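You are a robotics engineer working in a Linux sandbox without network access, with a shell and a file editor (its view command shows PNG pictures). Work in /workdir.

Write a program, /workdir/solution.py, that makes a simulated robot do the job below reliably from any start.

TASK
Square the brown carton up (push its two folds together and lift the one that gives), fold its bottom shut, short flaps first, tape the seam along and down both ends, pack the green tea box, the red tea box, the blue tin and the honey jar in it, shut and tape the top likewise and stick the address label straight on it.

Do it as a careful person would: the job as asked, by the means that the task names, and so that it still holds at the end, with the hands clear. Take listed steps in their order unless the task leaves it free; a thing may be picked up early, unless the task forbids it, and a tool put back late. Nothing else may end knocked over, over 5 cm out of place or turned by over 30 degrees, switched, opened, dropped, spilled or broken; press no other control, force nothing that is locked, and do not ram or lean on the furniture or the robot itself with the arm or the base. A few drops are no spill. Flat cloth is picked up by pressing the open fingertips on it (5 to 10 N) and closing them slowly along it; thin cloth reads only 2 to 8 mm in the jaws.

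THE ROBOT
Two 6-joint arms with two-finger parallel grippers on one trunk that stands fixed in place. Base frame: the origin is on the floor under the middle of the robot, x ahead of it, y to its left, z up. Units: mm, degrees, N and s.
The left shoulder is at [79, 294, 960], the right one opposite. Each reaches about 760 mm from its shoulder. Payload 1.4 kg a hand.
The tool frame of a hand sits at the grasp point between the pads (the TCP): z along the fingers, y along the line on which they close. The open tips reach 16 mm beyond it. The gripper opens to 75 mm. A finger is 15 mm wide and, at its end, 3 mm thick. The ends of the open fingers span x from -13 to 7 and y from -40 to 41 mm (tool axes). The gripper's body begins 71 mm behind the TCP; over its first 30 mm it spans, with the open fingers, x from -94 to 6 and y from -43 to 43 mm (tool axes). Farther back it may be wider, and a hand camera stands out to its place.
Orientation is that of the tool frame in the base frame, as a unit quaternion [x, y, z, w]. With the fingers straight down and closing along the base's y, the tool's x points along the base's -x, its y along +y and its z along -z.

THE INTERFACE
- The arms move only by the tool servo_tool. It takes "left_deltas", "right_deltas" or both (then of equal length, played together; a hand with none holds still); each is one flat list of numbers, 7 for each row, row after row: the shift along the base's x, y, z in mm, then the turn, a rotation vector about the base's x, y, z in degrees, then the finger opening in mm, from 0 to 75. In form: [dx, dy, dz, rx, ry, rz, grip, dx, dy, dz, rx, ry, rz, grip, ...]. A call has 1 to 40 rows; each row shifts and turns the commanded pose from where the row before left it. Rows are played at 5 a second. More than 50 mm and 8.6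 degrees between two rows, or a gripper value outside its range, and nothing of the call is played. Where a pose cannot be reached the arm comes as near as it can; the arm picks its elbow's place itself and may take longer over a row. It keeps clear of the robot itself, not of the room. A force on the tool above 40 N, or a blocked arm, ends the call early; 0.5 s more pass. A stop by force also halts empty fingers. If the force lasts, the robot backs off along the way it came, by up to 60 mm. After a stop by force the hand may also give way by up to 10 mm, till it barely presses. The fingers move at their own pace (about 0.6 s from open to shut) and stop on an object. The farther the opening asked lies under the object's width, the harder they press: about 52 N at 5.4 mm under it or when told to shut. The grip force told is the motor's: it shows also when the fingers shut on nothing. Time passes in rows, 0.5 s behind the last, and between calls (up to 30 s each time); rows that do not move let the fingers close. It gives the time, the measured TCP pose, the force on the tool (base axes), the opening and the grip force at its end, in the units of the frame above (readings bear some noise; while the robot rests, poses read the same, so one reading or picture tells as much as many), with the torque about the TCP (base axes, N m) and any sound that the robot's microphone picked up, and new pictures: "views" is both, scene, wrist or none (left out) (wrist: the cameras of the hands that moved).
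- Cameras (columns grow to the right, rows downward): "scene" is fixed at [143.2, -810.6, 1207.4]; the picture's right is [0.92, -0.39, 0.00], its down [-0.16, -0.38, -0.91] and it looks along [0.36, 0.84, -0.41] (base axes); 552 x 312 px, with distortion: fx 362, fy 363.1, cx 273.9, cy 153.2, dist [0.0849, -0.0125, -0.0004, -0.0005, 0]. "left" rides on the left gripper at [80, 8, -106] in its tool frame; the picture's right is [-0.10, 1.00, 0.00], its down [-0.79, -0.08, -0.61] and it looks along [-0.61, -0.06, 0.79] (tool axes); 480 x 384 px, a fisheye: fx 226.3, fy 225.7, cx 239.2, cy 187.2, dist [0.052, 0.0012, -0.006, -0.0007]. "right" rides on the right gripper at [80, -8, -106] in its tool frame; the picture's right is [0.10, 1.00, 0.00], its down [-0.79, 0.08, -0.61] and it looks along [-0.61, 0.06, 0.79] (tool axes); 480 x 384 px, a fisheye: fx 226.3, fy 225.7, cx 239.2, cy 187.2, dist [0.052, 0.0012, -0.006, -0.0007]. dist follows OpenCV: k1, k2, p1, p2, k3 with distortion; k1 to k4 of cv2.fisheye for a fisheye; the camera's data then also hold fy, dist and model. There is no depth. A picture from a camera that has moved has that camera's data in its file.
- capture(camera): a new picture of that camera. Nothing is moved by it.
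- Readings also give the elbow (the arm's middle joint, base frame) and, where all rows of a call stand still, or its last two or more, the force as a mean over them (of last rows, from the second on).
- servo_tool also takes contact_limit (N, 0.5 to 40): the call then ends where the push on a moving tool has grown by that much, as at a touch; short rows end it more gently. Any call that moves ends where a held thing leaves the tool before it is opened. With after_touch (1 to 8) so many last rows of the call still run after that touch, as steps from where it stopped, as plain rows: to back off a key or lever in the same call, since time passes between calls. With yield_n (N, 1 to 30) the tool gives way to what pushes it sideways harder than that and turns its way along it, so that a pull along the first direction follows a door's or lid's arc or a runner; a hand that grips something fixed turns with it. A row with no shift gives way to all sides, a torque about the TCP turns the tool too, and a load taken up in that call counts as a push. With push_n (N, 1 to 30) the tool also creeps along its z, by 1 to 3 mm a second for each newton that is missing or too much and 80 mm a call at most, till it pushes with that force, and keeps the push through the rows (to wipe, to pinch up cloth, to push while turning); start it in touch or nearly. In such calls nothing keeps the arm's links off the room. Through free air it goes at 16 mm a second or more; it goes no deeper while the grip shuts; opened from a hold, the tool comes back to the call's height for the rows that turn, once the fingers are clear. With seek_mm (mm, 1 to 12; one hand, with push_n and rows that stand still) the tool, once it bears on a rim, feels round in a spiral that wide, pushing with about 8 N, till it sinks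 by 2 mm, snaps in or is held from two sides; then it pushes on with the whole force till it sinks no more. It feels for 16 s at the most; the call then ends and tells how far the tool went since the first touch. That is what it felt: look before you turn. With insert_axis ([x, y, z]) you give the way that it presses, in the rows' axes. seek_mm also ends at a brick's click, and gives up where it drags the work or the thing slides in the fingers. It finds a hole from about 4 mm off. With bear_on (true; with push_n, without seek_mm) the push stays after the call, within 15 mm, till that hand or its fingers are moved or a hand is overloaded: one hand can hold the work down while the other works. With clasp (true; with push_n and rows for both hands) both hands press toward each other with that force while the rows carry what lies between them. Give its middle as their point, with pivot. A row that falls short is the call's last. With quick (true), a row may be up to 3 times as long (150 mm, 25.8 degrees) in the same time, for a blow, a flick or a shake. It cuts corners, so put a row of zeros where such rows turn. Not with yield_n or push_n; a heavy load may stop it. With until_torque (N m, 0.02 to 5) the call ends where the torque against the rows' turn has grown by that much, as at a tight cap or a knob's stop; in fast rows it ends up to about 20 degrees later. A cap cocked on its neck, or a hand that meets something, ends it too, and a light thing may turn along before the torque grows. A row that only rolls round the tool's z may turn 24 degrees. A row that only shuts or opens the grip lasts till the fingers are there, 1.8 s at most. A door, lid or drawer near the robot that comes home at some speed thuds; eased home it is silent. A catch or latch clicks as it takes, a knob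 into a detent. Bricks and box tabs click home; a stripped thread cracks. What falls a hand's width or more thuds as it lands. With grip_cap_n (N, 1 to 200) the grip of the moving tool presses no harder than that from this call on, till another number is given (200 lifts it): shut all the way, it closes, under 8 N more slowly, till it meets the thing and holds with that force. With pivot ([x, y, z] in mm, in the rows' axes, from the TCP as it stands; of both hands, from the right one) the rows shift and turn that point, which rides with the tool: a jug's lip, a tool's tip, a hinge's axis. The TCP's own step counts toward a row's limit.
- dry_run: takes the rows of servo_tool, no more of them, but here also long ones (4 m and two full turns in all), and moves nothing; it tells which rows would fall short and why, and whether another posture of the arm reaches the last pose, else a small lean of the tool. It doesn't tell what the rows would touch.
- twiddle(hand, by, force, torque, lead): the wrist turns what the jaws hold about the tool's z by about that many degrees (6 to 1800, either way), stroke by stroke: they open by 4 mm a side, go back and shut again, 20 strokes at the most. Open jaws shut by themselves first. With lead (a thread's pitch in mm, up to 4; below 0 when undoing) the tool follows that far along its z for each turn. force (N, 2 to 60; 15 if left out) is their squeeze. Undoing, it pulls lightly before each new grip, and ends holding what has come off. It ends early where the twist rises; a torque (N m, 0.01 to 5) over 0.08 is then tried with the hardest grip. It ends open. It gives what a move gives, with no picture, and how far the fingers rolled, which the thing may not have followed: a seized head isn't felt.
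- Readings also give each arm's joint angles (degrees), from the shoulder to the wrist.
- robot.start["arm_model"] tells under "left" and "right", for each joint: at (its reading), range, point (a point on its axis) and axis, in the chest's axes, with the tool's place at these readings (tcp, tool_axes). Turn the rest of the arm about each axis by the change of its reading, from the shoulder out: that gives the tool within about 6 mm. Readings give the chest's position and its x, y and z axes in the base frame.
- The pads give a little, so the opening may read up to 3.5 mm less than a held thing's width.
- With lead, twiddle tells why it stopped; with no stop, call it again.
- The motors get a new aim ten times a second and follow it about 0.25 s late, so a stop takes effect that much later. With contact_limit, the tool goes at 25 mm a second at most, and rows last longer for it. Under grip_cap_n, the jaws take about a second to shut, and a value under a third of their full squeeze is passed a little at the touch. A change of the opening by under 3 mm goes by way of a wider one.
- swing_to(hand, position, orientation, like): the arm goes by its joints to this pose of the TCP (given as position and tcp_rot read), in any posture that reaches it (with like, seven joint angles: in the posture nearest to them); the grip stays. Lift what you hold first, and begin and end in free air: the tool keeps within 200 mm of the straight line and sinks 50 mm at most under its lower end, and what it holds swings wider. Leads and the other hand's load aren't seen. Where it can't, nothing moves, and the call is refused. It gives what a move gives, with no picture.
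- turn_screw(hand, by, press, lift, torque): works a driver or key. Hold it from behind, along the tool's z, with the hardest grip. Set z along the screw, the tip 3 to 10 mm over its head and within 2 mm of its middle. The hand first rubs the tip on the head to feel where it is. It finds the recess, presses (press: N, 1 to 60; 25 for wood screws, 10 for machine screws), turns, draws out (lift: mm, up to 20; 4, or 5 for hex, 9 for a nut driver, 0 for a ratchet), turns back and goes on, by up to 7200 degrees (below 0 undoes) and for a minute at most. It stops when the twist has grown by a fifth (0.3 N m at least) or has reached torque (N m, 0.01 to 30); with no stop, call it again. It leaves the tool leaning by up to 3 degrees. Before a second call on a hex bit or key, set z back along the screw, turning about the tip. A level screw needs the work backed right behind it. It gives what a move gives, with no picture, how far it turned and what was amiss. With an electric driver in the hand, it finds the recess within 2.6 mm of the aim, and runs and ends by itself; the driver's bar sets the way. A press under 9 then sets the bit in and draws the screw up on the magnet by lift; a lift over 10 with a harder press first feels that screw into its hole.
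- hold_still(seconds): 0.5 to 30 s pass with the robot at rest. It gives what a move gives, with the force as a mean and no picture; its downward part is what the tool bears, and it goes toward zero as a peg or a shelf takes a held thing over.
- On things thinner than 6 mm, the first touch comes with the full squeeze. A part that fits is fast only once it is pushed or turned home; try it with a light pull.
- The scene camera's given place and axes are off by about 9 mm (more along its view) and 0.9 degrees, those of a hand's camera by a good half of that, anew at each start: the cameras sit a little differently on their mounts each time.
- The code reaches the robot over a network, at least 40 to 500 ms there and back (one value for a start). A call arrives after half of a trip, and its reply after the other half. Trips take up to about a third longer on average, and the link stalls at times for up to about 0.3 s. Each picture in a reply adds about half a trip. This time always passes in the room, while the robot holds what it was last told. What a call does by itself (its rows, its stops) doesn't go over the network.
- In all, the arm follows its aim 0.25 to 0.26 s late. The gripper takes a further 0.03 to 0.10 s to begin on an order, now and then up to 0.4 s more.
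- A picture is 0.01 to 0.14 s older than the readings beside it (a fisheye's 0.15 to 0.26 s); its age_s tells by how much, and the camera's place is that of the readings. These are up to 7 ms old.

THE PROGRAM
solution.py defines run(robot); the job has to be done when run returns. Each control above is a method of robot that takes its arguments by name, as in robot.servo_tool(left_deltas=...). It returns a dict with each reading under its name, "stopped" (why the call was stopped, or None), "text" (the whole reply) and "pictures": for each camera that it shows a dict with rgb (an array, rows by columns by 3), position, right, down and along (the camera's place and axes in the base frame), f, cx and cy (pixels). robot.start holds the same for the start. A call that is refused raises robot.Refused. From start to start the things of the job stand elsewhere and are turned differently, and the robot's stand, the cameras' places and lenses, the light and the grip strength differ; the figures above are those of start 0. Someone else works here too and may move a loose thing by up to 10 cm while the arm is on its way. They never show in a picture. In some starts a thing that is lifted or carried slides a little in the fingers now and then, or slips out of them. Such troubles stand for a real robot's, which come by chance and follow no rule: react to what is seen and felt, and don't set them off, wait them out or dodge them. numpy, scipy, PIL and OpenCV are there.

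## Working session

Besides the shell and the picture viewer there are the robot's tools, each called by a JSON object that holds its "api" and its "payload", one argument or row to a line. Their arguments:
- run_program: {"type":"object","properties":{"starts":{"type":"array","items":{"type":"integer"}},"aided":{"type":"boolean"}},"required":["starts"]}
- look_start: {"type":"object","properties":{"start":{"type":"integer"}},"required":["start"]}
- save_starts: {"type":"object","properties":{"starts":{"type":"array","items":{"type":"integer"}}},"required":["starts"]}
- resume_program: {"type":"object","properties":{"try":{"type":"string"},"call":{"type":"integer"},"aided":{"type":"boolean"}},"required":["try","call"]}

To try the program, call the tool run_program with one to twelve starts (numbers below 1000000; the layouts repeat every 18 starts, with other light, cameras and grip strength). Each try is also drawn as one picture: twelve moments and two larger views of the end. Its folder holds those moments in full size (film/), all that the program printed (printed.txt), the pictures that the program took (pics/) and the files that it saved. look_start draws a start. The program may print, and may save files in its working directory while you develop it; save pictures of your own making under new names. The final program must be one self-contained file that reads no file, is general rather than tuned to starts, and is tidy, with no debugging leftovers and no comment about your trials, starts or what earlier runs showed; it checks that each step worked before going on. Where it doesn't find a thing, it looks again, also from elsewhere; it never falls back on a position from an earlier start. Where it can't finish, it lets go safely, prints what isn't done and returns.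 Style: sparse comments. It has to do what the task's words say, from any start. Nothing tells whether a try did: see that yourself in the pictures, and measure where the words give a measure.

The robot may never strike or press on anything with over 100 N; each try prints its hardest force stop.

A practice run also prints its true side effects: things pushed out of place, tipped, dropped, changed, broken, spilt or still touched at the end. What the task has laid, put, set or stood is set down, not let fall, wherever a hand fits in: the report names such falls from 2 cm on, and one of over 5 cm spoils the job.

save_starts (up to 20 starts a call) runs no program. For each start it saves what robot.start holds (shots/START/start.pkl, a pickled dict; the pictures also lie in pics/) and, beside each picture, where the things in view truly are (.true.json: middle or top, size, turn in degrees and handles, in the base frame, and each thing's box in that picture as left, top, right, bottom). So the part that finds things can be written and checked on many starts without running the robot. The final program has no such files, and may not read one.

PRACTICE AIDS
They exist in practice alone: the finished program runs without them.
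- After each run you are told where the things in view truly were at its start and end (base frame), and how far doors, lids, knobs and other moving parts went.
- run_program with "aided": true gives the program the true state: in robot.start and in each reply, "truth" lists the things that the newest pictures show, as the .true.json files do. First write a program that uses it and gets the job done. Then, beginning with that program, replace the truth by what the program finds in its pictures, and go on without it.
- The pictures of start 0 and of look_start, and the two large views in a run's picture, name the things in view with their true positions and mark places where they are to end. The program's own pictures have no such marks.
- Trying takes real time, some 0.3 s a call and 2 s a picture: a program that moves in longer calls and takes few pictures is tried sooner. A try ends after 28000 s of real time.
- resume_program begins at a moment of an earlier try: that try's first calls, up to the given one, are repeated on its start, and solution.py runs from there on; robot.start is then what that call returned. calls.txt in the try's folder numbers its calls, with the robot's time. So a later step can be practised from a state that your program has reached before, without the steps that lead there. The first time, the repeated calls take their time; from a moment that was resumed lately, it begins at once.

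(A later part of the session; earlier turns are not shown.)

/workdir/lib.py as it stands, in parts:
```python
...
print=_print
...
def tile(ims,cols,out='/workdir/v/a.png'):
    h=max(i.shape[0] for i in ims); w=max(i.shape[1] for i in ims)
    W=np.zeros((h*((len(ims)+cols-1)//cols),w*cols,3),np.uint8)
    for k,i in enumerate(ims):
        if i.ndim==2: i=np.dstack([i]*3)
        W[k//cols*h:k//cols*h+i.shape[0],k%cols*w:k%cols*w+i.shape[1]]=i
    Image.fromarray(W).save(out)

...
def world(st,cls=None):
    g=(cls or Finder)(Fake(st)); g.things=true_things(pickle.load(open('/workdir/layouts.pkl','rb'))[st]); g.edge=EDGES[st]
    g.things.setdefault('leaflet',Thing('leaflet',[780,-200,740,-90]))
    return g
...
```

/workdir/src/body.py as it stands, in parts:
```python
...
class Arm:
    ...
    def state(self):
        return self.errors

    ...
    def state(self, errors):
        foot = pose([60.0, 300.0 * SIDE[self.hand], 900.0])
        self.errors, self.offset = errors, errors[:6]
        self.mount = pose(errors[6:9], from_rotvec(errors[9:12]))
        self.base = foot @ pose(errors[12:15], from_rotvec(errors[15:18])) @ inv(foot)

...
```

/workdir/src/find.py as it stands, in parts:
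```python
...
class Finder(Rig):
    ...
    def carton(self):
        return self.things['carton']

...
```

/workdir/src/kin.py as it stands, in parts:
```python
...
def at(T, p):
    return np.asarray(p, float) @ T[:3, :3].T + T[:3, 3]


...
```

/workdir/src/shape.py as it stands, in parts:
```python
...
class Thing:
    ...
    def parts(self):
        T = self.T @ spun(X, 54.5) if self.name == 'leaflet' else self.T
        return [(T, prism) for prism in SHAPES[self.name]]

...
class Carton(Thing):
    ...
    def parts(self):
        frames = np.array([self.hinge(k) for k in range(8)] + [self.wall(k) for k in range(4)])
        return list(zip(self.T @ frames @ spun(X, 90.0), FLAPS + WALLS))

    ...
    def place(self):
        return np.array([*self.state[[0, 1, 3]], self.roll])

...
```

```bash
cd /workdir && cat src/tape.py src/pack.py src/job.py
```

```text
AXIS = 29.0
ROLLER = np.array([141.5, -50.5, AXIS])
HANDLE = pose([-48, -17.5, AXIS], axes([sd(20), 0, -cd(20)], X))
GUN = np.array([(x, -17.5, AXIS, 20) for x in (-135, -100, -65)] + [(110, -25, AXIS, 26)]
               + [(36 + 30 * cd(a), 8 + 30 * sd(a), AXIS, 30) for a in range(0, 360, 60)]
               + [(*ROLLER[:2], z, 12) for z in (12, 44)])
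DRAGS = np.array([pose([x, -17.5, AXIS], axes([sd(t), 0, -cd(t)], -X)) for x in (-135, -110, -85) for t in range(20, 61, 5)])
FLATS = tips([turn(Y, lean) @ axes(-Z, c * X) for lean in range(-60, 61, 5) for c in (1, -1)])
SEAM = np.array([  # the roller's way round the carton: x, z, its course, the gun's lean and the force on the card
    (122.5, 7, 90, 0, 4), (122.5, 22, 90, 0, 4), (122.5, 36, 90, 0, 3.5), (123, 48, 90, 0, 0.5), (124, 62, 90, 0, 0),
    (119, 70, 180, 0, 0), (104, 70, 180, 0, 0), (100, 63, 180, 0, 3), (88, 63, 180, 0, 8), (66, 63, 180, 0, 8),
    (44, 63, 180, 0, 8), (20, 63, 180, -8, 7), (-10, 63, 180, -20, 7), (-40, 63, 180, -33, 7), (-65, 63, 180, -44, 7),
    (-85, 63, 180, -52, 6), (-98, 63, 180, -57, 3), (-108, 64, 180, -57, 0.5), (-122, 64, 180, -57, 0),
    (-128, 54, 270, -57, 0), (-127, 42, 270, -57, 0), (-122.5, 38, 270, -57, 3), (-122.5, 22, 270, -57, 4),
    (-122.5, 4, 270, -57, 4)])
HANDOVER = 11


def on_seam(carton, x, z, course, lean, force):
    """The roller's frame, the way it goes and its force on the card."""
    R = carton.T[:3, :3] @ turn(Y, -course)
    return carton.T @ pose([x, 0, z], axes(-Y, -Z) @ turn(Z, -lean)), R[:, 0], force * R[:, 2]


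class Taper(Folder):
    """Tapes the carton's seam."""

    home = rest = None

    def heard(self, sound):
        return any(line.startswith('heard') and sound in line for line in self.now['text'].split('\n'))

    def on_gun(self, gun):
        """The hand's pose on the handle, turned as far as the wrist needs; the gun follows as the jaws shut."""
        poses = pose(at(gun.T, HANDLE[:3, 3]), turn(Z, np.arange(16.0)) @ gun.T[:3, :3] @ HANDLE[:3, :3])
        return poses[np.argmin(np.abs(np.maximum(self.arm['right'].solve(poses)[0][:, 5], 113.0) - 113.0))]

    def drag_gun(self, x, y, yaw):
        gun = self.things['tape gun']
        goal = gun.changed([x, y, TABLE, yaw])
        marks = [(lifted(T, up), 0 * Z, []) for T in (gun.T, goal.T) for up in (0, 45)]
        stance = self.stance('right', marks, 60, DRAGS, without=('tape gun',))
        stance.approach(stance(lifted(gun.T, 45.0)), stance(lifted(gun.T, 36.0)))
        self.move(10.0, right=stance(gun.T))
        self.jaws('right', 0.0)
        pull = 1.2 * unit(goal.state[:3] - gun.state[:3] + Z)
        self.move(6.0, right=[stance(blend(gun.T, goal.T, t), pull) for t in np.linspace(0, 1, 6)] + [stance(goal.T)])
        self.jaws('right', 60.0)
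        self.move(10.0, right=stance(lifted(goal.T, 45.0)))
        self.things['tape gun'] = goal
        self.review([goal, gun], ['right'], enough=0.25)

    def take_gun(self):
        gun = self.review([self.things['tape gun']], ['right'], enough=0.25)
        if self.arm['right'].solve(pose([0 * Z, 80 * Z]) @ self.on_gun(gun))[1].min() < 2.0:
            self.home = gun.state[[0, 1, 3]] if self.home is None else self.home
            plain = gun.changed([0, 0, TABLE, 0])
            probes = [('right', lifted(plain.T @ HANDLE, up), 60) for up in (0, 80)]
            self.drag_gun(*self.spot(gun.state[[0, 1, 3]], [plain], GUN[2:, :3], probes, (130.0, 130.0, 60.0)))
        T = self.on_gun(self.things['tape gun'])
        self.travel('right', lifted(T, 60.0), 65.0)
        self.settle(right=lifted(T, 36.0))
        self.settle(right=T)
        if abs(self.jaws('right', 0.0) - 22.0) > 5.0:
            raise Failed('the tape gun is not in the hand')
        self.arm['right'].hold(np.column_stack([at(inv(HANDLE), GUN[:, :3]), GUN[:, 3]]), 4.0, at(inv(HANDLE), [15, -5, AXIS]))
        self.move(10.0, right=lifted(T, 80.0))
        del self.things['tape gun']
        self.rest = T
        return Stance(self, 'right', 22.0, 0.0, pose(-ROLLER) @ HANDLE)

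    def leave_gun(self):
        T = self.rest
        self.travel('right', lifted(T, 60.0), step=25.0)
        self.settle(right=lifted(T, 25.0))
        self.move(6.0, right=lifted(T, -2.0))
        self.arm['right'].hold()
        self.move(right=T)
        self.jaws('right', 60.0)
        self.move(right=lifted(T, 60.0))
        gun = T @ inv(HANDLE)
        self.things['tape gun'] = Thing('tape gun', [*gun[:2, 3], TABLE, heading(gun[:, 0])])

    def clamp(self, rivals):
        """Presses both long flaps shut with the left hand's spread fingers."""
        carton = self.carton
        angles = np.linspace(min(carton.state[[5 + BACK, 5 + FRONT]]), 90.0, 5)
        frame = lambda angle, off=0.0: carton.T @ pose([-15, 0, HEIGHT / 2 + BOARD + 60 * cd(angle) + off])
        span = lambda angle: min(75.0, 2 * (76.75 - 60 * sd(angle)))
        marks = [(frame(a, 3.0), -force * Z, carton.folded({BACK: a, FRONT: a}).boxes()) for a, force in zip(angles, np.linspace(2, 10, 5))]
        stance = self.stance('left', marks, span(angles[0]), FLATS, lambda R: 1 + R[:, 2, 2], rivals=[None] * 4 + rivals)
        stance.approach(stance(frame(angles[0], 25.0)), stance(frame(angles[0], 10.0)))
        for angle, (_, force, _) in zip(angles, marks):
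            self.move(10.0, span(angle), left=stance(frame(angle), force))
        self.jaws('left', 20.0)
        self.things['carton'] = carton.folded(dict.fromkeys(range(4), 90.0))
        return stance, frame(90.0)

    def steady(self, rivals):
        """Moves the left hand from the seam to beside the tape."""
        carton = self.carton
        plans = [(self.stance('left', [(T, -10 * Z, carton.boxes())] * len(rivals), 0, liking=lambda R: 1 + R[:, 2, 2], rivals=rivals), T)
                 for T in carton.T @ pose(grid((-50, -15), [52], [HEIGHT / 2 + BOARD + 1]))]
        stance, T = min(plans, key=lambda plan: plan[0].cost)
        self.withdraw('left')
        stance.approach(stance(lifted(T, 20.0)), stance(lifted(T, 8.0)))
        self.move(10.0, left=[stance(T), stance(T, -10 * Z)])
        return stance, T

    def tape(self):
        gun = self.take_gun()
        carton, trim = self.carton, np.zeros(3)
        along = carton.T[:3, 0]
        rivals = gun.shapes([on_seam(carton, *row) for row in SEAM])
        stay, spot = self.clamp([rivals[HANDOVER - 1]])

        def run(row, gain=0.8):
            T, way, push = on_seam(carton, *row)
            free = np.array([way, carton.T[:3, 1], np.cross(way, carton.T[:3, 1])])[:3 - push.any()]
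            for _ in range(1 if push.any() else 4):
                force = push + 0.6 * way + trim
                self.move(6.0, right=gun(T, force), left=stay(spot, -10 * Z - 0.6 * (force @ along) * along))
                self.show('%d %d %s %s %s' % (row[0], row[1], trim @ carton.T[:3, :3], (gun.lag(T) @ carton.T[:3, :3]).round(), 'r' * self.heard('rip')), [])
                trim[:] = np.clip(trim + gain * gun.lack(T, *free) @ free, -3.0, 3.0)
                if np.abs(free @ gun.lag(T)).max() < 3.5:
                    break

        start = lambda off: gun(on_seam(carton, SEAM[0, 0] + off, *SEAM[0, 1:])[0])
        gun.grip = 0.0
        gun.approach(start(35.0), start(15.0))
        for k, row in enumerate(SEAM):
            if k == HANDOVER:
                stay, spot = self.steady(rivals[HANDOVER - 1::2])
            run(row)
        for lean, force in ((-42, 3.5), (-30, 3.5), (-24, 4.5), (-18, 5.5)):
            run([-128, *SEAM[-1, 1:3], lean, force], 0.0)
            if self.heard('snap'):
                break
        else:
            raise Failed('the tape is not cut')
        self.move(8.0, right=[gun(on_seam(carton, x, *SEAM[-1, 1:3], lean, 0)[0]) for x in (-136, -165)], left=stay(spot, -10 * Z))
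        self.withdraw('left')
        self.park('left')
        self.leave_gun()

    def taped(self):
        """Whether the seam and both end walls are more deeply coloured than the card on either side."""
        views = [self.look(h, at(self.carton.T, [-70 * s, 0, 30]), 260.0, 0.9 * Z - s * self.carton.T[:3, 0]) for h, s in SIDE.items()]
        carton = self.inspect()
        spots = np.vstack([grid((-113.5, 113.5), [0], (26, 38)), grid(range(-90, 91, 30), [0], [HEIGHT / 2 + BOARD])])
        facing = np.array([-X, -X, X, X] + [Z] * 7) @ carton.T[:3, :3].T
        P = at(carton.T, spots[:, None] + grid([0], (-9, -3, 3, 9, -55, -45, 45, 55), [0]))
        deeper = []
        for view in views:
            rgb = sample(view.rgb, view.project(P)) + 5.0
            depth = np.log(rgb[..., 0] / rgb[..., 2])
            deeper.append((depth[:, :4].min(1) - depth[:, 4:].mean(1)) * (((view.T[:3, 3] - P[:, 0]) * facing).sum(1) > 0))
        self.show('taped %s' % (100 * np.max(deeper, 0)).round(), [])
        return np.max(deeper, 0).min() > -9

    def seal(self):
        self.tape()
        if not self.taped():
            raise Failed('the tape does not run along the seam and down both ends')

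    def tidy(self):
        if self.home is not None:
            self.review([self.things['tape gun']], ['right'], enough=0.25)
            self.drag_gun(*self.home)
        self.park(*HANDS)


PAD = np.array([-3.0, 0.0, 4.0])
HOLD = 27.0
BERTHS = dict(zip(GOODS, [(-4, 42), (-4, -26), (73, 38), (72, -28)]))
NIPS = np.array([pose(-24 * sd(slant) * Y, turn(Z, slant) @ axes(X, c * Y)) @ pose(-TIP) for slant in range(-70, 41, 10) for c in (1, -1)])
LID = HEIGHT / 2 + BOARD


def grasps(options):
    """Tool poses on one of the goods, each from a heading, a sideways lean and a pitch."""
    return tips(turn(Z, options[..., 0]) @ turn(X, options[..., 1]) @ turn(Y, -options[..., 2]) @ axes(-Z, -X), PAD)


def breadth(name):
    return np.ptp(SHAPES[name][0].corners[:, 1])


class Packer(Taper):
    """Fills and labels the carton."""

    def picking(self, h, name, pitch, leeway):
        options = grid(range(0, 360, 180 if 'box' in name else 10), (-10, 0, 10), pitch + np.arange(-leeway, leeway + 1, 5))
        marks = [(lifted(self.things[name].T, HOLD + up), 0 * Z, []) for up in (0, 60)]
        return self.stance(h, marks, breadth(name) + 16, grasps(options),
                           lambda R: options[:, 1] ** 2 / 100 + ((options[:, 2] - pitch) / leeway) ** 2, without=(name,))

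    def pick(self, stance, name):
        """Lifts one of the goods, unless a last look shows that it has been moved."""
        h, above = stance.hand, lambda up: stance(lifted(thing.T, HOLD + up))
        thing = self.things[name]
        stance.approach(above(60.0))
        if not self.unmoved(h, name):
            return False
        thing = self.things[name]
        self.settle(**{h: above(34.0)})
        self.move(8.0, **{h: above(0.0)})
        held = abs(self.jaws(h, 0.0, grip_cap_n=30.0) - breadth(name)) < 7.0
        self.show('%s %.1f' % (name, self.now[h + '_opening']), [])
        if held:
            self.arm[h].hold([(*stance.point + 7 * Z, 42 if 'box' in name else 32)], 1.2, stance.point)
        else:
            self.jaws(h, stance.grip)
        self.move(10.0, **{h: above(60.0)})
        return held

    def put(self, stance, name, frames):
        """Sets the held thing down by way of the frames, lowest first."""
        h, thing = stance.hand, self.things.pop(name)
        stance.grip = 0.0
        stance.approach(stance(frames[-1]))
        self.move(12.0, **{h: [stance(T) for T in frames[:0:-1]]})
        self.settle(**{h: stance(frames[1])})
        self.move(6.0, **{h: stance(lifted(frames[0], -2.0))})
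        self.arm[h].hold()
        self.move(**{h: stance(frames[0])})
        self.show('set %s' % stance.lag(frames[0]), [])
        self.jaws(h, breadth(name) + 8.0, grip_cap_n=200.0)
        self.move(5.0, **{h: stance(frames[1])})
        self.move(15.0, **{h: [stance(T) for T in frames[2:]]})
        self.things[name] = thing

    def relay(self, name, pitch):
        """The left hand sets a thing down where the right can take it."""
        stance = self.picking('left', name, 15, 30)
        if self.pick(stance, name):
            y = stance.G[:3, 1]
            stance.G = pose(R=turn(np.cross(y, Z), -np.degrees(np.arcsin(y[2])))) @ stance.G
            thing = self.things[name].changed([0, 0, TABLE, -heading(-stance.G[:3, 0])])
            probes = [(h, lifted(T, up), breadth(name) + 16) for up in (HOLD, HOLD + 60) for h, T in
                      (('left', thing.T @ stance.G), ('right', lifted(grasps(np.array([180, 0, pitch])), TABLE)))]
            x, y, yaw = self.spot([330, 30, -50], [thing], grid((-30, 30), (-20, 20), [0]), probes, (150.0, 150.0, 50.0))
            thing.state += [x, y, 0, yaw]
            self.put(stance, name, [lifted(thing.T, HOLD + up) for up in (0, 25, 65)])
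            self.things[name] = thing
        self.park('left')

    def stowing(self, name):
        """How to set a thing down in its berth; the hand leans from the wall, so that it lands on its inner edge."""
        T, (x, y), plans = self.carton.T, BERTHS[name], []
        shaft = [box(T @ spun(Z, 90 * k), [half, -170, -50], [half + 60, 170, 127]) for k, half in enumerate([110, 75] * 2)]
        for lean in np.sign(y) * np.array([0, 7, 14, 20]):
            edge = np.sign(y) * breadth(name) / 2 * Y
            berth = T @ pose([x, y, BOARD - HEIGHT / 2] - edge, turn(X, lean)) @ pose(edge + HOLD * Z)
            frames = [pose(up * Z - min(0.4, up / 150) * y * T[:3, 1]) @ berth for up in (0, 45, 100, 150, 210)]
            frames[1] = lifted(berth, 45)
            stance = self.stance('right', [(F, 0 * Z, shaft) for F in frames], breadth(name) - 8,
                                 grasps(grid((0, 180), [0], range(-10, 51, 5))), lambda R: 1 + R[:, 2, 2], without=('carton', name))
            plans.append((stance.cost + abs(lean) / 20, stance, frames))
        return min(plans, key=lambda plan: plan[0])[1:]

    def stow(self, name):
        for _ in range(8):
            berth, frames = self.stowing(name)
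            pitch = np.degrees(np.arcsin(-berth.G[2, 0]))
            stance = self.picking('right', name, pitch, 10)
            if stance.cost > 2.0:
                self.park('right')
                self.relay(name, pitch)
                continue
            self.park('left')
            if self.pick(stance, name):
                self.put(berth, name, frames)
                del self.things[name]
                self.inspect()
                return
        raise Failed(f'the {name} is not packed')

    def label(self):
        self.park('right')
        feeder, carton = self.review([self.things['label feeder']], ['left']), self.carton
        laid = [carton.T @ pose([x, -26, LID + up], turn(Y, dip)) for x, up, dip in
                ((-42, 70, 4), (-42, 50, 4), (-38, 32, 8), (-42, 10, 24), (-90, 15, 24))]
        plans = []
        for dip in (4, 14, 24):
            taken = feeder.T @ pose([0, -68, 75], turn(Z, 90)) @ pose([(-30, 0, 0), (0, 0, 0), (-45, 0, 0), (-85, 0, 8), (-90, 0, 70)], turn(Y, dip))
            marks = [(T, 0 * Z, feeder.boxes()[:1] + carton.boxes()) for T in taken] + [(T, 0 * Z, []) for T in laid]
            plans.append((self.stance('left', marks, 12, NIPS, lambda R: 2 - 2 * R[:, 0, 2] + dip / 30, without=('label feeder', 'carton')), taken))
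        nip, taken = min(plans, key=lambda plan: plan[0].cost)
        nip.grip = 24.0
        nip.approach(nip(taken[0] @ pose(-12 * X)), nip(taken[0]))
        self.move(8.0, left=nip(taken[1]))
        self.jaws('left', 0.0)
        self.move(5.0, left=[nip(T) for T in taken[2:]])
        self.arm['left'].hold([(*at(inv(nip.G), [x, y, -0.3 * x]), 22) for x in (25, 80) for y in (-20, 20)])
        self.travel('left', nip(laid[0]), step=20.0)
        self.settle(left=nip(laid[1]))
        self.arm['left'].hold()
        self.move(5.0, left=[nip(T) for T in laid[2:4]])
        dabs = carton.T @ pose(grid((42, 0, -42), [-26], [LID + 1]))
        dab = self.stance('right', [(T, -6 * Z, carton.boxes()) for T in dabs], 30, FLATS, lambda R: 2 + 2 * R[:, 2, 2],
                          rivals=[self.shape('left'), None])
        dab.approach(dab(lifted(dabs[0], 25.0)))
        for k, T in enumerate(dabs):
            self.move(8.0, right=[dab(lifted(T, 15.0)), dab(T), dab(T, -6 * Z)])
            if k == 0:
                self.jaws('left', 10.0)
                self.move(5.0, left=nip(laid[4]))
                self.park('left')
            self.move(10.0, right=[dab(T), dab(lifted(T, 20.0))])


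class Job(Packer):
    def upend(self):
        if self.carton.roll:
            self.roll(-90.0)

    def turn_over(self):
        while not self.carton.closed:
            self.roll(90.0)
            if self.carton.roll == 180.0:
                self.things['carton'] = self.carton.reversed()
        self.align()

    def steps(self):
        return ([('find the things', self.survey), ('square the carton', self.square), ('stand it on end', self.upend),
                 ('shut the bottom', self.shut), ('tape the bottom', self.seal), ('turn the carton over', self.turn_over)]
                + [(f'pack the {name}', lambda name=name: self.stow(name)) for name in GOODS]
                + [('shut the top', self.shut), ('tape the top', self.seal), ('stick the label on', self.label),
                   ('put the tape gun back', self.tidy)])

    def let_go(self):
        """Frees both hands, puts the tape gun down and takes the arms clear."""
        self.move(12.0, **self.q)
        for h in HANDS:
            if 1.0 < self.now[h + '_opening'] < 16.0:
                self.jaws(h, 24.0)
            if self.arm[h].solve(self.tool(h) @ pose(-35 * Z))[1] > 0:
                self.withdraw(h, back=35.0)
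        self.park('left')
        if self.rest is not None and 'tape gun' not in self.things:
            self.leave_gun()
        self.park('right')

    def attempt(self, step):
        for tries_left in (1, 0):
            try:
                return step()
            except (Failed, self.robot.Refused) as trouble:
                self.trouble(trouble)
                self.let_go()
                if not tries_left:
                    raise
                if self.edge is not None:
                    self.inspect(flaps=8.0)
```

```bash
cd /workdir && cat src/dev.py lib.py fake.py sum ed.py
```

```text
import pickle, time, glob, os
np.set_printoptions(precision=1, suppress=True, linewidth=200, legacy='1.25')
_print = print
def print(*a):
    with open('out.txt', 'a') as f: _print(' '.join(' '.join(str(x) for x in a).replace('. ', ' ').replace('.]', ']').split()).replace('[ ', '['), file=f)
def short_name(t): return t['name'].replace('brown carton ', '').replace('red tape', 'tape').replace('carton leaflet', 'leaflet').replace('address ', '')
def true_carton(T):
    """Frame with z toward the bottom flaps, y toward the back wall; skew; flap angles (bottom first)."""
    a = [T[k]['now'] if k != 'back wall' else 180 - T[k]['now'] for k in ('left wall', 'right wall', 'back wall') if k in T]
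    a = a[0] if a else 90.0
    e = np.array([cd(a), 0, sd(a)]); n = np.array([sd(a), 0, -cd(a)]); o = -75 * e
    side = {'front': (o, -Z, 50.75), 'back': (o + 150 * e, Z, 50.75), 'left': (-110 * X, -n, 47.25), 'right': (110 * X, n, 47.25)}
    A, B, D, E = [], [], [], []
    for k, (c, out, hv) in side.items():
        name = 'brown carton' if k == 'front' else k + ' wall'
        if name in T: A.append(c + 1.75 * out); B.append(T[name]['centre'])
        if k != 'front' and name in T: D.append(-Y); E.append(T[name]['axis'])
        for end, s in (('top', 1), ('bottom', -1)):
            t = T.get('%s %s flap' % (k, end))
            if t: A.append(c + s * hv * Y + 1.75 * out); B.append(t['pivot']); D.append(np.cross(s * Y, -out)); E.append(t['axis'])
    if len(A) < 2: return None, a
    A, B = np.array(A), np.array(B, float)
    R = Rot.align_vectors(np.vstack([B - B.mean(0), 60 * np.array(E)]), np.vstack([A - A.mean(0), 60 * np.array(D)]))[0].as_matrix()
    return pose(B.mean(0) - R @ A.mean(0), R @ np.column_stack([X, Z, -Y])), a

class Dev:
    SKIP = ('robot', 'now', 'q', 'live', 'dice')
    def __init__(self, robot, res=None):
        self.truth, self.n, self.live, self.gauge = {}, 0, False, np.eye(4)
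        super().__init__(robot)
        if res:
            for d in glob.glob('/workdir/runs/%03d_start*' % res):
                for p in glob.glob(d + '/state*.pkl'):
                    e = pickle.load(open(p, 'rb'))
                    if all(np.allclose(e['key'][k], robot.start[k], atol=.25) for k in e['key']): break
                else: continue
                break
            else: raise Exception('no state')
            self.load(e)
        self.live = True
        self.note(self.now)
    def load(self, e):
        self.__dict__.update({k: v for k, v in e['self'].items() if k not in ('arm', 'things')})
        for h in HANDS: self.arm[h].__dict__.update(e['self']['arm'][h])
        self.things = {}
        for k, d in e['self']['things'].items():
            self.things[k] = Carton(0, 0, 0) if k == 'carton' else Thing(k, []); self.things[k].__dict__.update(d)
    def mark(self, tag):
        d = {k: v for k, v in self.__dict__.items() if k not in self.SKIP}
        d.update(arm={h: self.arm[h].__dict__ for h in HANDS}, things={k: t.__dict__ for k, t in self.things.items()}, tag=tag)
        pickle.dump(dict(self=d, now={k: v for k, v in self.now.items() if k != 'pictures'}, key={k: self.now[k] for k in ('left_joint angles', 'right_joint angles')}), open('state%03d_%s.pkl' % (self.n, tag), 'wb'))
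        self.show('== %s %s' % (tag, self.carton.state[4:9].round()), [])
    def take(self, r):
        super().take(r)
        if self.live:
            self.n += 1
            odd = [l[:170] for l in r['text'].split('\n') if l and not l.startswith(('left_', 'right_', 'time_s', 'chest')) and 'joints allow' not in l and not l.startswith('heard: rip')]
            if odd: print('   #%d' % self.n, odd)
            self.note(r)
    def note(self, r):
        for t in r.get('truth', []):
            k = short_name(t); old = self.truth.get(k)
            if k in (*GOODS, 'tape gun', 'label', 'label feeder', 'leaflet', 'brown carton'):
                h = min(HANDS, key=lambda h: np.linalg.norm(self.tool(h)[:3, 3] - t['centre'])); t = dict(t, inhand=at(inv(self.tool(h)), t['centre']), held=self.arm[h].weight > 0)
                if old and np.linalg.norm(np.subtract(old['centre'], t['centre'])) > 8 and min(np.linalg.norm(x.get('inhand', 0)) for x in (t, old)) > (190 if 'brown' in k else 75): print('   #%d MOVED' % self.n, k, np.subtract(t['centre'], old['centre']).round())
                if old and t['held'] and old.get('held') and np.linalg.norm(old['inhand']) < 70 and 'brown' not in k and np.linalg.norm(t['inhand'] - old['inhand']) > 4.5: print('   #%d SLID' % self.n, k, old['inhand'].round(), t['inhand'].round())
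            self.truth[k] = dict(t, n=self.n)
        e = {k: v for k, v in r.items() if k != 'pictures'}
        with open('log.pkl', 'ab') as f: pickle.dump(dict(e, n=self.n, aim=self.aim, sent=self.sent, tool={h: self.tool(h) for h in HANDS}), f)
    def view(self, h):
        v = super().view(h)
        pickle.dump(dict(v.__dict__, raw=np.asarray(self.now['pictures'][h]['rgb'], np.uint8), clear=v.clear.astype(np.uint8), arm=v.arm.__dict__, truth=self.truth, gauge=self.gauge, things={k: t.__dict__ for k, t in self.things.items()}), open('view%03d%s.pkl' % (self.n, h[0]), 'wb'))
        return v
    def survey(self):
        super().survey()
        if self.truth: 
            D = self.carton.T @ inv(true_carton(self.truth)[0]); self.gauge = pose([0, 0, 0], turn(Z, heading(D[:3, 0])))
            self.gauge[:2, 3] = (self.carton.state[:3] - at(self.gauge, true_carton(self.truth)[0][:3, 3]))[:2]
            print('edge', self.edge, 'err', *['%.0f' % self.err(k) for k in list(WHERE)[2:]])
    def err(self, k): return np.hypot(*(at(self.gauge, self.truth[k]['centre']) - self.things[k].state[:3])[:2]) if k in self.truth else -1
    def true(self):
        K, a = true_carton({k: t for k, t in self.truth.items() if t.get('n') == self.n})
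        if K is not None:
            K = self.gauge @ K
            if K[:3, 2] @ self.carton.T[:3, 2] < -.5: K = K @ spun(X, 180)
        return K
    def stance(self, h, marks, grip, *a, **kw):
        S = super().stance(h, marks, grip, *a, **kw); rivals = kw.get('rivals'); boxes = self.boxes(*kw.get('without', ['carton']))
        if S.cost > getattr(self, 'why', 1.5):
            arm = self.arm[h]; s = ''
            for k, (t, (T, F, touched)) in enumerate(zip(np.linspace(-.5, .5, len(marks)), marks)):
                q, m = arm.solve(T @ pose(R=from_rotvec(t * S.spin)) @ S.G); a = q + arm.give(q, F, inv(S.G)[:3, 3]); riv = rivals and rivals[min(k, len(rivals) - 1)]
                mm = np.minimum(np.minimum(a - LOW, HIGH - a) + 2, np.minimum(q - LOW, HIGH - q))
                P = arm.balls(q, grip); gt = (gaps(P, touched) - arm.radii) / arm.room; gt[TIPS] = 9; gb = (gaps(P, boxes) - arm.radii) / arm.room
                v = {'J%d' % (mm.argmin() + 1): min(m, mm.min()) / 9, 'carton%d' % gt.argmin(): gt.min(), 'room%d' % gb.argmin(): gb.min(), 'rival': arm.clearance(q, grip, [], other=riv), 'aimed': arm.clearance(a, grip, [STAND], other=riv) + 1}
                s += ''.join(' %d:%s=%.1f' % (k, n, x) for n, x in v.items() if x < .5)
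            S.why = s[:90]
        return S
    def show(self, tag='', hands=HANDS, tips=None, K=None):
        s = '#%d t%.0f %s' % (self.n, self.now['time_s'], tag); C = self.true()
        for h in hands:
            s += ' %s%s' % (h[0], at(inv(K if K is not None else C if C is not None else self.carton.T) @ self.tool(h), (tips or {}).get(h, TIP)).round())
        T = {k: t for k, t in self.truth.items() if t.get('n') == self.n}
        if C is not None: D = inv(self.carton.T) @ C; s += ' dC%s%s' % (D[:3, 3].round(), rotvec(D[:3, :3]).round())
        s += ' ' + ' '.join('%s%.0f' % (''.join(w[0] for w in k.split()[:2]), t['now']) for k, t in sorted(T.items()) if 'now' in t and abs(t['now']) > 1.5 and k not in ('back wall', 'right wall' if 'left wall' in T else '') and not ('bottom' in k and self.carton.state[9] > 45))
        a, _, b = s.partition(' dC'); b = b.replace('-0 ', '0 ').replace('-0]', '0]'); print(a + (' dC' + b) * (b != getattr(self, 'said', 0))); self.said = b

def guarded(f):
    def run(robot):
        try: f(robot)
        except Exception as e:
            import traceback
            print('EXC', repr(e)[:200], *['%s:%d' % (t.name, t.lineno) for t in traceback.extract_tb(e.__traceback__)][1:])
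    return run

import inspect
_approach = Stance.approach
def approach(S, *a):
    if hasattr(S, 'why'): print('why', inspect.stack()[1].function, S.hand[0], '%.1f' % S.cost, S.why)
    _approach(S, *a)
Stance.approach = approach
import json,pickle,glob
for f in ('kin','body','shape','cam','rig','find','carton','tape','pack','job','dev'): exec(compile(open(f'/workdir/src/{f}.py').read(),f'/workdir/src/{f}.py','exec'))
print=_print
np.set_printoptions(precision=1, suppress=True, linewidth=200)
from PIL import Image
def start(i): return pickle.load(open(f'/workdir/shots/{i}/start.pkl','rb'))
def truth(i):
    T={}
    for c in ['scene','right','left']:
        for t in json.load(open(f'/workdir/shots/{i}/pics/000_{c}.true.json'))['things']: T[t['name']]=t
    return T
def rundir(k):
    if k==-1: return sorted(glob.glob('/workdir/runs/*'))[-1]
    if isinstance(k,tuple): return sorted(glob.glob(f'/workdir/runs/{k[0]:03d}_*start{k[1]}'))[0]
    return sorted(glob.glob(f'/workdir/runs/{int(k):03d}_*'))[0]
def log(k):
    out=[]
    with open(rundir(k)+'/log.pkl','rb') as f:
        while True:
            try: out.append(pickle.load(f))
            except EOFError: return out
def ortho(v,z,x0,x1,y0,y1,res=2):
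    xs=np.arange(x1,x0,-res); ys=np.arange(y1,y0,-res)
    P=np.stack(list(np.meshgrid(xs,ys,indexing='ij'))+[np.full((len(xs),len(ys)),z)],-1).astype(float)
    m=v.project(P).astype(np.float32)
    return cv2.remap(v.rgb,m[...,0],m[...,1],cv2.INTER_LINEAR)
def tile(ims,cols,out='/workdir/v/a.png'):
    h=max(i.shape[0] for i in ims); w=max(i.shape[1] for i in ims)
    W=np.zeros((h*((len(ims)+cols-1)//cols),w*cols,3),np.uint8)
    for k,i in enumerate(ims):
        if i.ndim==2: i=np.dstack([i]*3)
        W[k//cols*h:k//cols*h+i.shape[0],k%cols*w:k%cols*w+i.shape[1]]=i
    Image.fromarray(W).save(out)

def flat_truth(T):
    T={k.replace('brown carton ',''):v for k,v in T.items()}
    M={'brown carton':(0,0),'left wall':(-35,0),'back wall':(149.9,0),'right wall':(185.2,0),'left bottom flap':(-35,-84.9),'left top flap':(-35,84.9),'right bottom flap':(185.2,-84.9),'right top flap':(185.2,84.9),'front bottom flap':(0,-88.8),'front top flap':(0,88.8),'back bottom flap':(149.9,-88.8),'back top flap':(149.9,88.8)}
    a=np.array([complex(*M[k]) for k in M if k in T]); b=np.array([complex(*T[k]['centre'][:2]) for k in M if k in T])
    r=np.vdot(a-a.mean(),b-b.mean()); r/=abs(r); o=b.mean()-r*a.mean()
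    return pose([o.real,o.imag,740],turn(Z,np.degrees(np.angle(r))))

def plan(v,F,x0,x1,y0,y1,res=.5,grid=20):
    xs=np.arange(x0,x1,res); ys=np.arange(y1,y0,-res)
    P=np.stack(list(np.meshgrid(xs,ys))+[np.zeros((len(ys),len(xs)))],-1)
    m=v.project(at(F,P)).astype(np.float32)
    im=cv2.remap(v.rgb,m[...,0],m[...,1],cv2.INTER_CUBIC)
    if grid:
        for x in range(int(np.ceil(x0/grid))*grid,x1,grid):
            cv2.putText(im,str(x),(int((x-x0)/res)-8,10),0,.35,(255,255,0))
            for y in range(int(np.ceil(y0/grid))*grid,y1,grid):
                cv2.circle(im,(int((x-x0)/res),int((y1-y)/res)),1,(0,255,0),-1)
                cv2.putText(im,str(y),(0,int((y1-y)/res)+3),0,.35,(255,255,0))
    return im

def true_things(T):
    W={}
    for k in SHAPES:
        n={'tape gun':'red tape gun','leaflet':'carton leaflet'}.get(k,k)
        if n in T:
            t=T[n]; p=at(pose(t['centre'],turn(Z,t['yaw'])),[0,-94*(k=='leaflet'),0]); W[k]=Thing(k,[*p[:2],740,t['yaw']])
    F=flat_truth(T); W['carton']=Carton(*at(F,[75,0,0])[:2],heading(F[:3,0]))
    return W
def survey(st,cal=False):
    T,V=pickle.load(open(f'/workdir/data/s{st}.pkl','rb')); arms={h:Arm(h) for h in HANDS}; out=[]
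    if cal:
        c=pickle.load(open('/workdir/cal.pkl','rb'))
        for h in HANDS: arms[h].state,arms[h].gain=c[st,h]
    for h,q,q0,pic in V:
        v=View(pic,arms[h],q,arms[h].balls(q,75),RADII); v.q0=q0; out.append(v)
    return true_things(T),arms,out
def draw(v,things,others=(),reach=2.5,sc=1):
    im=cv2.resize(np.clip(v.rgb,0,255).astype(np.uint8),None,fx=sc,fy=sc,interpolation=cv2.INTER_CUBIC)
    P,m,n,part,ok=v.edges([p for t in things for p in t.parts()],[p for t in others for p in t.parts()],reach); px=v.project(P)
    for p,a,o in zip(px,m,ok):
        p,a=[tuple(int(x) for x in (z+.5)*sc) for z in (p,a)]
        if o: cv2.line(im,p,a,(255,0,255))
        cv2.circle(im,p,1,(0,255,0) if o else (255,0,0),-1)
    return im[:int(280*sc)]
EDGES=[300,215,157,314,168,244,195,253,365,151,153,360,190,304,294,252,297,245]
class Fake:
    class Refused(Exception): pass
    fake=True
    def __init__(s,st):
        s.start=dict(start(st),text='',stopped=None); s.T={h:chain(h,np.delete(s.start[h+'_joint angles'],2))[0] for h in HANDS}; s.t=0
    def servo_tool(s,**k):
        r=dict(s.start)
        for h in HANDS:
            for row in np.reshape(k.get(h+'_deltas',[]),(-1,7)):
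                assert np.linalg.norm(row[:3])<50 and np.linalg.norm(row[3:6])<8.6,row
                s.T[h]=pose(s.T[h][:3,3]+row[:3],from_rotvec(row[3:6])@s.T[h][:3,:3])
            r[h+'_joint angles']=list(np.insert(joints(h,s.T[h])[0],2,0))
        s.t+=.7+k.get('seconds',0)+max(len(k.get(h+'_deltas',[])) for h in HANDS)/35
        r['time_s']=s.t; r['pictures']={}
        return r
    hold_still=servo_tool
def world(st,cls=None):
    g=(cls or Finder)(Fake(st)); g.things=true_things(pickle.load(open('/workdir/layouts.pkl','rb'))[st]); g.edge=EDGES[st]
    g.things.setdefault('leaflet',Thing('leaflet',[780,-200,740,-90]))
    return g
def trace(k,a,b=999):
    G=np.eye(4)
    for p in glob.glob(rundir(k)+'/state*')+glob.glob(rundir(k)+'/view*')[:1]:
        e=pickle.load(open(p,'rb')); G=e.get('self',e)['gauge']; break
    for r in log(k):
        if a<=r['n']<=b:
            T={short_name(t):t for t in r['truth']}; K,s=true_carton(T)
            if K is None: continue
            K=G@K; f=lambda v:str(np.round(v).astype(int).tolist()).replace(',','')
            print(r['n'],'%.0f'%r['time_s'],*[h[0]+f(at(inv(K)@r['tool'][h],TIP)) for h in HANDS],'C'+f(K[:3,3]),f(Rot.from_matrix(K[:3,:3]).as_euler('ZYX',degrees=True)),'sk%.0f'%s,
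              ' '.join('%s%.0f'%(''.join(w[0] for w in n.split()[:2]),t['now']) for n,t in sorted(T.items()) if 'flap' in n and abs(t['now'])>2 and abs(t['now']-90)>.6))
def views(k,*ns):
    out=[]; arms={}
    for p in sorted(glob.glob(rundir(k)+'/view*')):
        if not ns or int(p[-8:-5]) in ns:
            d=pickle.load(open(p,'rb')); v=View.__new__(View); v.__dict__.update(d); v.n=int(p[-8:-5])
            v.arm=arms.setdefault(d['arm']['hand'],Arm(d['arm']['hand'])); v.arm.__dict__.update(d['arm'])
            v.raw=cv2.GaussianBlur(v.raw.astype(np.float32),(0,0),.6); v.clear=v.clear.astype(np.float32); v.things={}
            for n,t in d['things'].items():
                v.things[n]=Carton(0,0,0) if n=='carton' else Thing(n,[]); v.things[n].__dict__.update(t)
            out.append(v)
    return out
def true_model(v):
    T={k:t for k,t in v.truth.items() if t['n']>=v.n-1}; K,a=true_carton(T); K=v.gauge@K
    e=Rot.from_matrix(K[:3,:3]).as_euler('ZYX',degrees=True); c=Carton(0,0,0); c.roll=round(e[2]/90)*90.
    c.state=np.array([*K[:3,3],e[0],a]+[v.truth.get('%s %s flap'%(s,n),{}).get('now',0) for n in('bottom','top') for s in('right','back','left','front')])
    return c.reversed() if v.things['carton'].state[9]>45 else c
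import sys,os,io
from lib import *
import lib
class Dry(Dev,[c for n,c in lib.__dict__.items() if n in('Folder','Taper','Packer','Job')][-1]):
    def view(s,h): pass
    def match(s,v,g,*a): return g[0]
    def pick(s,S,name):
        s.width=breadth(name); r=super().pick(S,name); s.width=22; lib.print(name[0]+S.hand[0].upper()); return r
    def show(s,*a,**k): pass
    def note(s,r): pass
    def heard(s,x): return True
    def jaws(s,h,grip,**k):
        super().jaws(h,grip,**k); return s.width if hasattr(s,'width') else 22
    def reach(s,h,T,force=(0,0,0),point=(0,0,0)):
        q=super().reach(h,T,force,point); s.real[tuple(q.round(4))]=super().reach(h,T); return q
    def take(s,r):
        super().take(r)
        if s.live: s.q={h:s.real.get(tuple(s.aim[h].round(4)),s.aim[h]) for h in HANDS}
    real={}
    def route(s,h,goal,grip):
        c=s.arm[h].clearance(goal,grip,[],other=s.shape(other(h)))
        if c<.3: lib.print('clash',inspect.stack()[3].function,inspect.stack()[4].function,h[0],'%.1f'%c)
        return super().route(h,goal,grip)
Stance.lag=lambda s,f:np.zeros(3)
def dry(st,f):
    out=[]; lib.print=lambda *a:out.append(' '.join(' '.join(map(str,a)).split()))
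    g=world(st,Dry); t0=time.time()
    try: g.park(*HANDS); f(g)
    except Failed as e:
        import traceback; lib.print('FAIL',e,*['%s:%d'%(t.name,t.lineno) for t in traceback.extract_tb(e.__traceback__) if 'src' in t.filename and 'rig' not in t.filename])
    return '%d cpu%.0f t%.0f '%(st,time.time()-t0,g.now['time_s'])+'; '.join(out).replace('why ','')
def one(f,st,a): return str(a)+dry(st,lambda g:f(g,*a))[1:]
def scan(f,st,args,n=300):
    import multiprocessing as mp
    with mp.Pool(2) as p:
        for l in p.starmap(one,[(f,st,a) for a in args],1): print(l[:n])
def each(f,starts=None):
    import multiprocessing as mp
    with mp.Pool(2) as p:
        for l in p.starmap(dry,[(s,f) for s in starts or [int(a) for a in sys.argv[1:]] or range(18)],1): print(l[:700])
#!/bin/bash
# sum [run] : troubles of each start of a run
cd /workdir; r=${1:-$(ls runs | tail -1 | cut -c1-3)}; date +%T
for d in $(ls -dv runs/${r}_*); do echo "${d#runs/} $(grep == $d/out.txt | tail -1 | cut -d' ' -f1-4)"; grep -E "${2:-TROUBLE|EXC|MOVED|SLID|^#[0-9]+ \[}" $d/out.txt | grep -v "'heard: snap'" | sed 's/out of reach, approached as far as the arm can: row [0-9]*//' | cut -c1-${W:-210} | head -${H:-6}; done
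def sub(p,*pairs):
    p=p if '.' in p else '/workdir/src/%s.py'%p
    s=open(p).read()
    for a,b in zip(pairs[::2],pairs[1::2]):
        if '…' in a:
            x,y=a.split('…'); i=s.index(x); j=s.index(y,i+len(x))+len(y); s=s[:i]+b+s[j:]
        else:
            assert a in s,a
            s=s.replace(a,b)
    open(p,'w').write(s)
```

```bash
cd /workdir && for s in 2 4 8 9 10 11 0; do echo "--- $s"; grep -v "stops so far" runs/058_start$s/out.txt | cut -c1-260 | head -9; done
```

```text
--- 2
edge 156.0 err 1 0 1 1 0 0
#38 t115 == s1 [2 0 0 0 0] dC[-0 0 -0][0 0 -0] rw2
why pin l 18.4 0:room38=-1.1 0:aimed=-1.5 1:room38=-1.1 1:aimed=-1.5 2:room38=-1.1 2:aimed=-1.5 3:room38
#55 ["left hand out of reach, approached as far as the arm can: row 17 (row 17: the arm would meet the robot's body; short by 5.0 mm and 3.0 degrees)"]
#55 t183 TROUBLE a move was cut short square:1181 erect:1153 pin:1129 approach:1795 approach:636 travel:897 travel:769 move:693 play:710 dC[-0 -1 0][-0 -0 -0] lw2
#79 MOVED brown carton [8 -16 0]
why pin l 11.5 0:room38=-0.7 0:aimed=-1.0 1:room38=-0.7 1:aimed=-1.0 2:room38=-0.7 2:aimed=-1.0 3:room38
#81 ["left hand out of reach, approached as far as the arm can: row 17 (row 17: the arm would meet the robot's body; short by 4.0 mm and 2.0 degrees)"]
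#81 t244 TROUBLE a move was cut short square:1181 erect:1153 pin:1129 approach:1795 approach:636 travel:897 travel:769 move:693 play:710 dC[-0 -0 1][-0 -0 -0] lw2
--- 4
#25 MOVED leaflet [10 33 5]
#27 MOVED leaflet [-32 -15 0]
#34 MOVED leaflet [7 -8 -1]
edge 172.0 err 1 2 1 2 1 2
#38 t118 == s1 [2 0 0 0 0] dC[-0 2 -0][0 0 -2] lw2
#48 MOVED leaflet [13 -7 -4]
why pin l 18.0 0:room38=-1.5 0:aimed=-0.9 1:room38=-1.5 1:aimed=-0.9 2:room38=-1.5 2:aimed=-0.9 3:room38
#54 ["left hand out of reach, approached as far as the arm can: row 19 (row 19: the arm would meet the robot's body; short by 6.0 mm and 5.0 degrees)"]
#54 t186 TROUBLE a move was cut short square:1181 erect:1153 pin:1129 approach:1795 approach:636 travel:897 travel:769 move:693 play:710 dC[-0 0 0][0 -0 0] lw2
--- 8
edge 360.0 err 1 2 2 1 1 2
#38 t118 == s1 [2 0 0 0 0] dC[0 0 -0][0 -0 -0] rw2
#64 t202 pin -45.2 -20.5 -46.7 dC[0 -1 1][-0 0 -0] lw2
#70 ["left hand out of reach, approached as far as the arm can: row 10 (row 10: the arm would meet the robot's body; short by 3.0 mm and 1.0 degrees)"]
#70 t213 TROUBLE a move was cut short square:1181 erect:1153 pin:1136 move:693 play:710
#71 ["left hand out of reach, approached as far as the arm can: row 1 (row 1: the arm would meet the robot's body; short by 7.0 mm and 0.0 degrees)"]
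EXC Failed('a move was cut short') run:1810 attempt:1669 let_go:1652 move:693 play:710
--- 9
edge 152.0 err 2 0 1 1 1 1
#38 t133 == s1 [2 0 0 0 0] dC[-0 0 0][0 -0 -0] lw2
#54 t206 TROUBLE the left arm cannot reach [251 -284 781] square:1181 erect:1153 pin:1129 <lambda>:1127 __call__:619 reach:670 dC[1 -0 -0][0 0 -0] lw2
why pin l 15.8 0:room38=-1.1 0:aimed=-1.2 1:room38=-1.1 1:aimed=-1.2 2:room38=-1.1 2:aimed=-1.2 3:room38
#65 ["left hand out of reach, approached as far as the arm can: row 23 (row 23: the arm would meet the robot's body; short by 5.0 mm and 4.0 degrees)"]
#65 t248 TROUBLE a move was cut short square:1181 erect:1153 pin:1129 approach:1795 approach:636 travel:897 travel:769 move:693 play:710 dC[-1 0 -1][0 0 -0] lw2
EXC Failed('a move was cut short') run:1810 attempt:1666 square:1181 erect:1153 pin:1129 approach:1795 approach:636 travel:897 travel:769 move:693 play:710
--- 10
edge 152.0 err 1 1 1 1 1 1
#38 t120 == s1 [2 0 0 0 0] dC[0 0 0][0 -0 -0] rw2
why pin l 4.4 0:room38=0.4 0:aimed=-0.2 1:room38=0.4 1:aimed=-0.2 2:room38=0.4 2:aimed=-0.2 3:room38=0.
#55 ["left hand out of reach, approached as far as the arm can: row 21 (row 21: the arm would meet the robot's body; short by 4.0 mm and 3.0 degrees)"]
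#55 t186 TROUBLE a move was cut short square:1181 erect:1153 pin:1129 approach:1795 approach:636 travel:897 travel:769 move:693 play:710 dC[-1 -2 1][0 -0 -0] lw2
#79 MOVED brown carton [8 -8 0]
why pin l 1.5 0:aimed=0.2 1:aimed=0.2 2:aimed=0.2 3:aimed=0.2
#81 ["left hand out of reach, approached as far as the arm can: row 18 (row 18: the arm would meet the robot's body; short by 5.0 mm and 3.0 degrees)"]
#81 t252 TROUBLE a move was cut short square:1181 erect:1153 pin:1129 approach:1795 approach:636 travel:897 travel:769 move:693 play:710 dC[-0 -1 0][-0 -1 -0] lw2
--- 11
edge 356.0 err 2 1 1 1 1 1
#38 t115 == s1 [2 0 0 0 0] dC[0 0 -0][0 -0 -0] lw2
#65 t199 TROUBLE a move was cut short square:1181 erect:1153 pin:1136 move:693 play:710 dC[3 -0 -3][0 -0 -0] lw2
#95 t275 TROUBLE a move was cut short square:1181 erect:1153 pin:1130 move:693 play:710 dC[1 -4 1][0 -0 -0] lw2
EXC Failed('a move was cut short') run:1810 attempt:1666 square:1181 erect:1153 pin:1130 move:693 play:710
--- 0
edge 296.0 err 1 1 1 1 0 1
#38 t122 == s1 [2 0 0 0 0] dC[-0 0 -0][0 -0 -0] lw2
#64 t208 pin 0.9 3.4 2.5 dC[2 -1 -3][0 -0 -0] lw2
#70 t218 arc 0 [3.6 1.3 -3.3] [-2.5 -3.7 -5.3] dC[1 -1 -4][0 -0 -0] lw2
#71 t220 arc 15 [-1.5 0.6 -0.3] [-2.5 -3.7 -5.3] dC[-2 16 -3][0 -0 -0] lw15
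#72 t221 arc 30 [-4.8 -0 -1.7] [-2.5 -3.7 -5.3] dC[-9 34 -4][-1 -0 -0] lw29 rb2
#73 t224 arc 50 [-3.6 -0.6 -3.1] [-2.5 -3.7 -5.3] dC[-24 53 -4][-0 -0 -0] lw48 rb4
#74 t227 arc 70 [0.5 -0.4 -3.1] [-2.5 -3.7 -5.3] dC[-47 67 -4][0 -0 0] lw69 rb5
#75 t230 arc 95 [3.7 -0.3 -2.2] [-2.5 -3.7 -5.3] dC[-80 71 -4][0 -0 0] lw94 rb5
```

```bash
cd /workdir && cat >> lib.py <<'EOF'
def top(g,extra=(),sc=.3,tag=''):
    im=np.full((int(800*sc),int(1300*sc),3),235,np.uint8); px=lambda P:np.int32(np.c_[(480-P[:,1])*sc,(900-P[:,0])*sc])
    cv2.fillConvexPoly(im,px(np.array([[163,416],[163,-416],[0,-416],[0,416]])),(120,120,120)); cv2.polylines(im,[px(np.array([[g.edge,480],[g.edge,-900]]))],0,(0,120,120))
    col={'carton':(170,130,90),'leaflet':(255,255,255),'tape gun':(200,0,0),'label feeder':(40,40,40),'green tea box':(0,150,0),'red tea box':(220,60,60),'blue tin':(0,0,220),'honey jar':(220,180,0)}
    for t in g.things.values():
        for T,p in t.parts(): cv2.fillConvexPoly(im,cv2.convexHull(px(at(T,p.corners))),col.get(t.name,(0,0,0)))
    for t in extra:
        for T,p in t.parts(): cv2.polylines(im,[cv2.convexHull(px(at(T,p.corners)))],1,(200,0,200))
    cv2.putText(im,tag,(2,14),0,.5,(0,0,0)); im[-1]=0; im[:,-1]=0
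    return im
EOF
cat > t.py <<'EOF'
from lib import *
tile([top(world(s),tag=str(s)) for s in range(18)],4)
for s in range(18):
    g=world(s); print(s,g.edge,g.things['leaflet'].state[[0,1,3]].round(),g.carton.place[:3].round(),end=' | ')
EOF
python3 t.py
```

```text
0 300 [ 718. -164.  -91.] [ 444. -204.  -79.] | 1 215 [ 612. -310.  -94.] [ 434. -290.  -95.] | 2 157 [ 569. -300.  -90.] [ 339. -280.  -90.] | 3 314 [ 714. -198.  -93.] [ 455. -204.  -66.] | 4 168 [ 527. -144.  -98.] [ 312. -214.  -72.] | 5 244 [ 669. -150.  -90.] [ 439. -130.  -90.] | 6 195 [ 611. -235.  -92.] [ 337. -190.  -94.] | 7 253 [ 619. -254.  -93.] [ 456. -240.  -96.] | 8 365 [ 780. -200.  -90.] [ 447. -188.  -85.] | 9 151 [ 536. -368.  -90.] [ 381. -366.  -84.] | 10 153 [ 569. -300.  -90.] [ 370. -240.  -84.] | 11 360 [ 714. -245.  -88.] [ 529. -323.  -86.] | 12 190 [ 603. -253.  -86.] [ 332. -276.  -86.] | 13 304 [ 716. -259.  -90.] [ 510. -143.  -98.] | 14 294 [ 715. -218.  -87.] [ 484. -263.  -91.] | 15 252 [ 665. -267.  -88.] [ 464. -290. -114.] | 16 297 [ 718. -313.  -91.] [ 451. -306. -101.] | 17 245 [ 646. -171.  -88.] [ 468. -240.  -72.] | 
```

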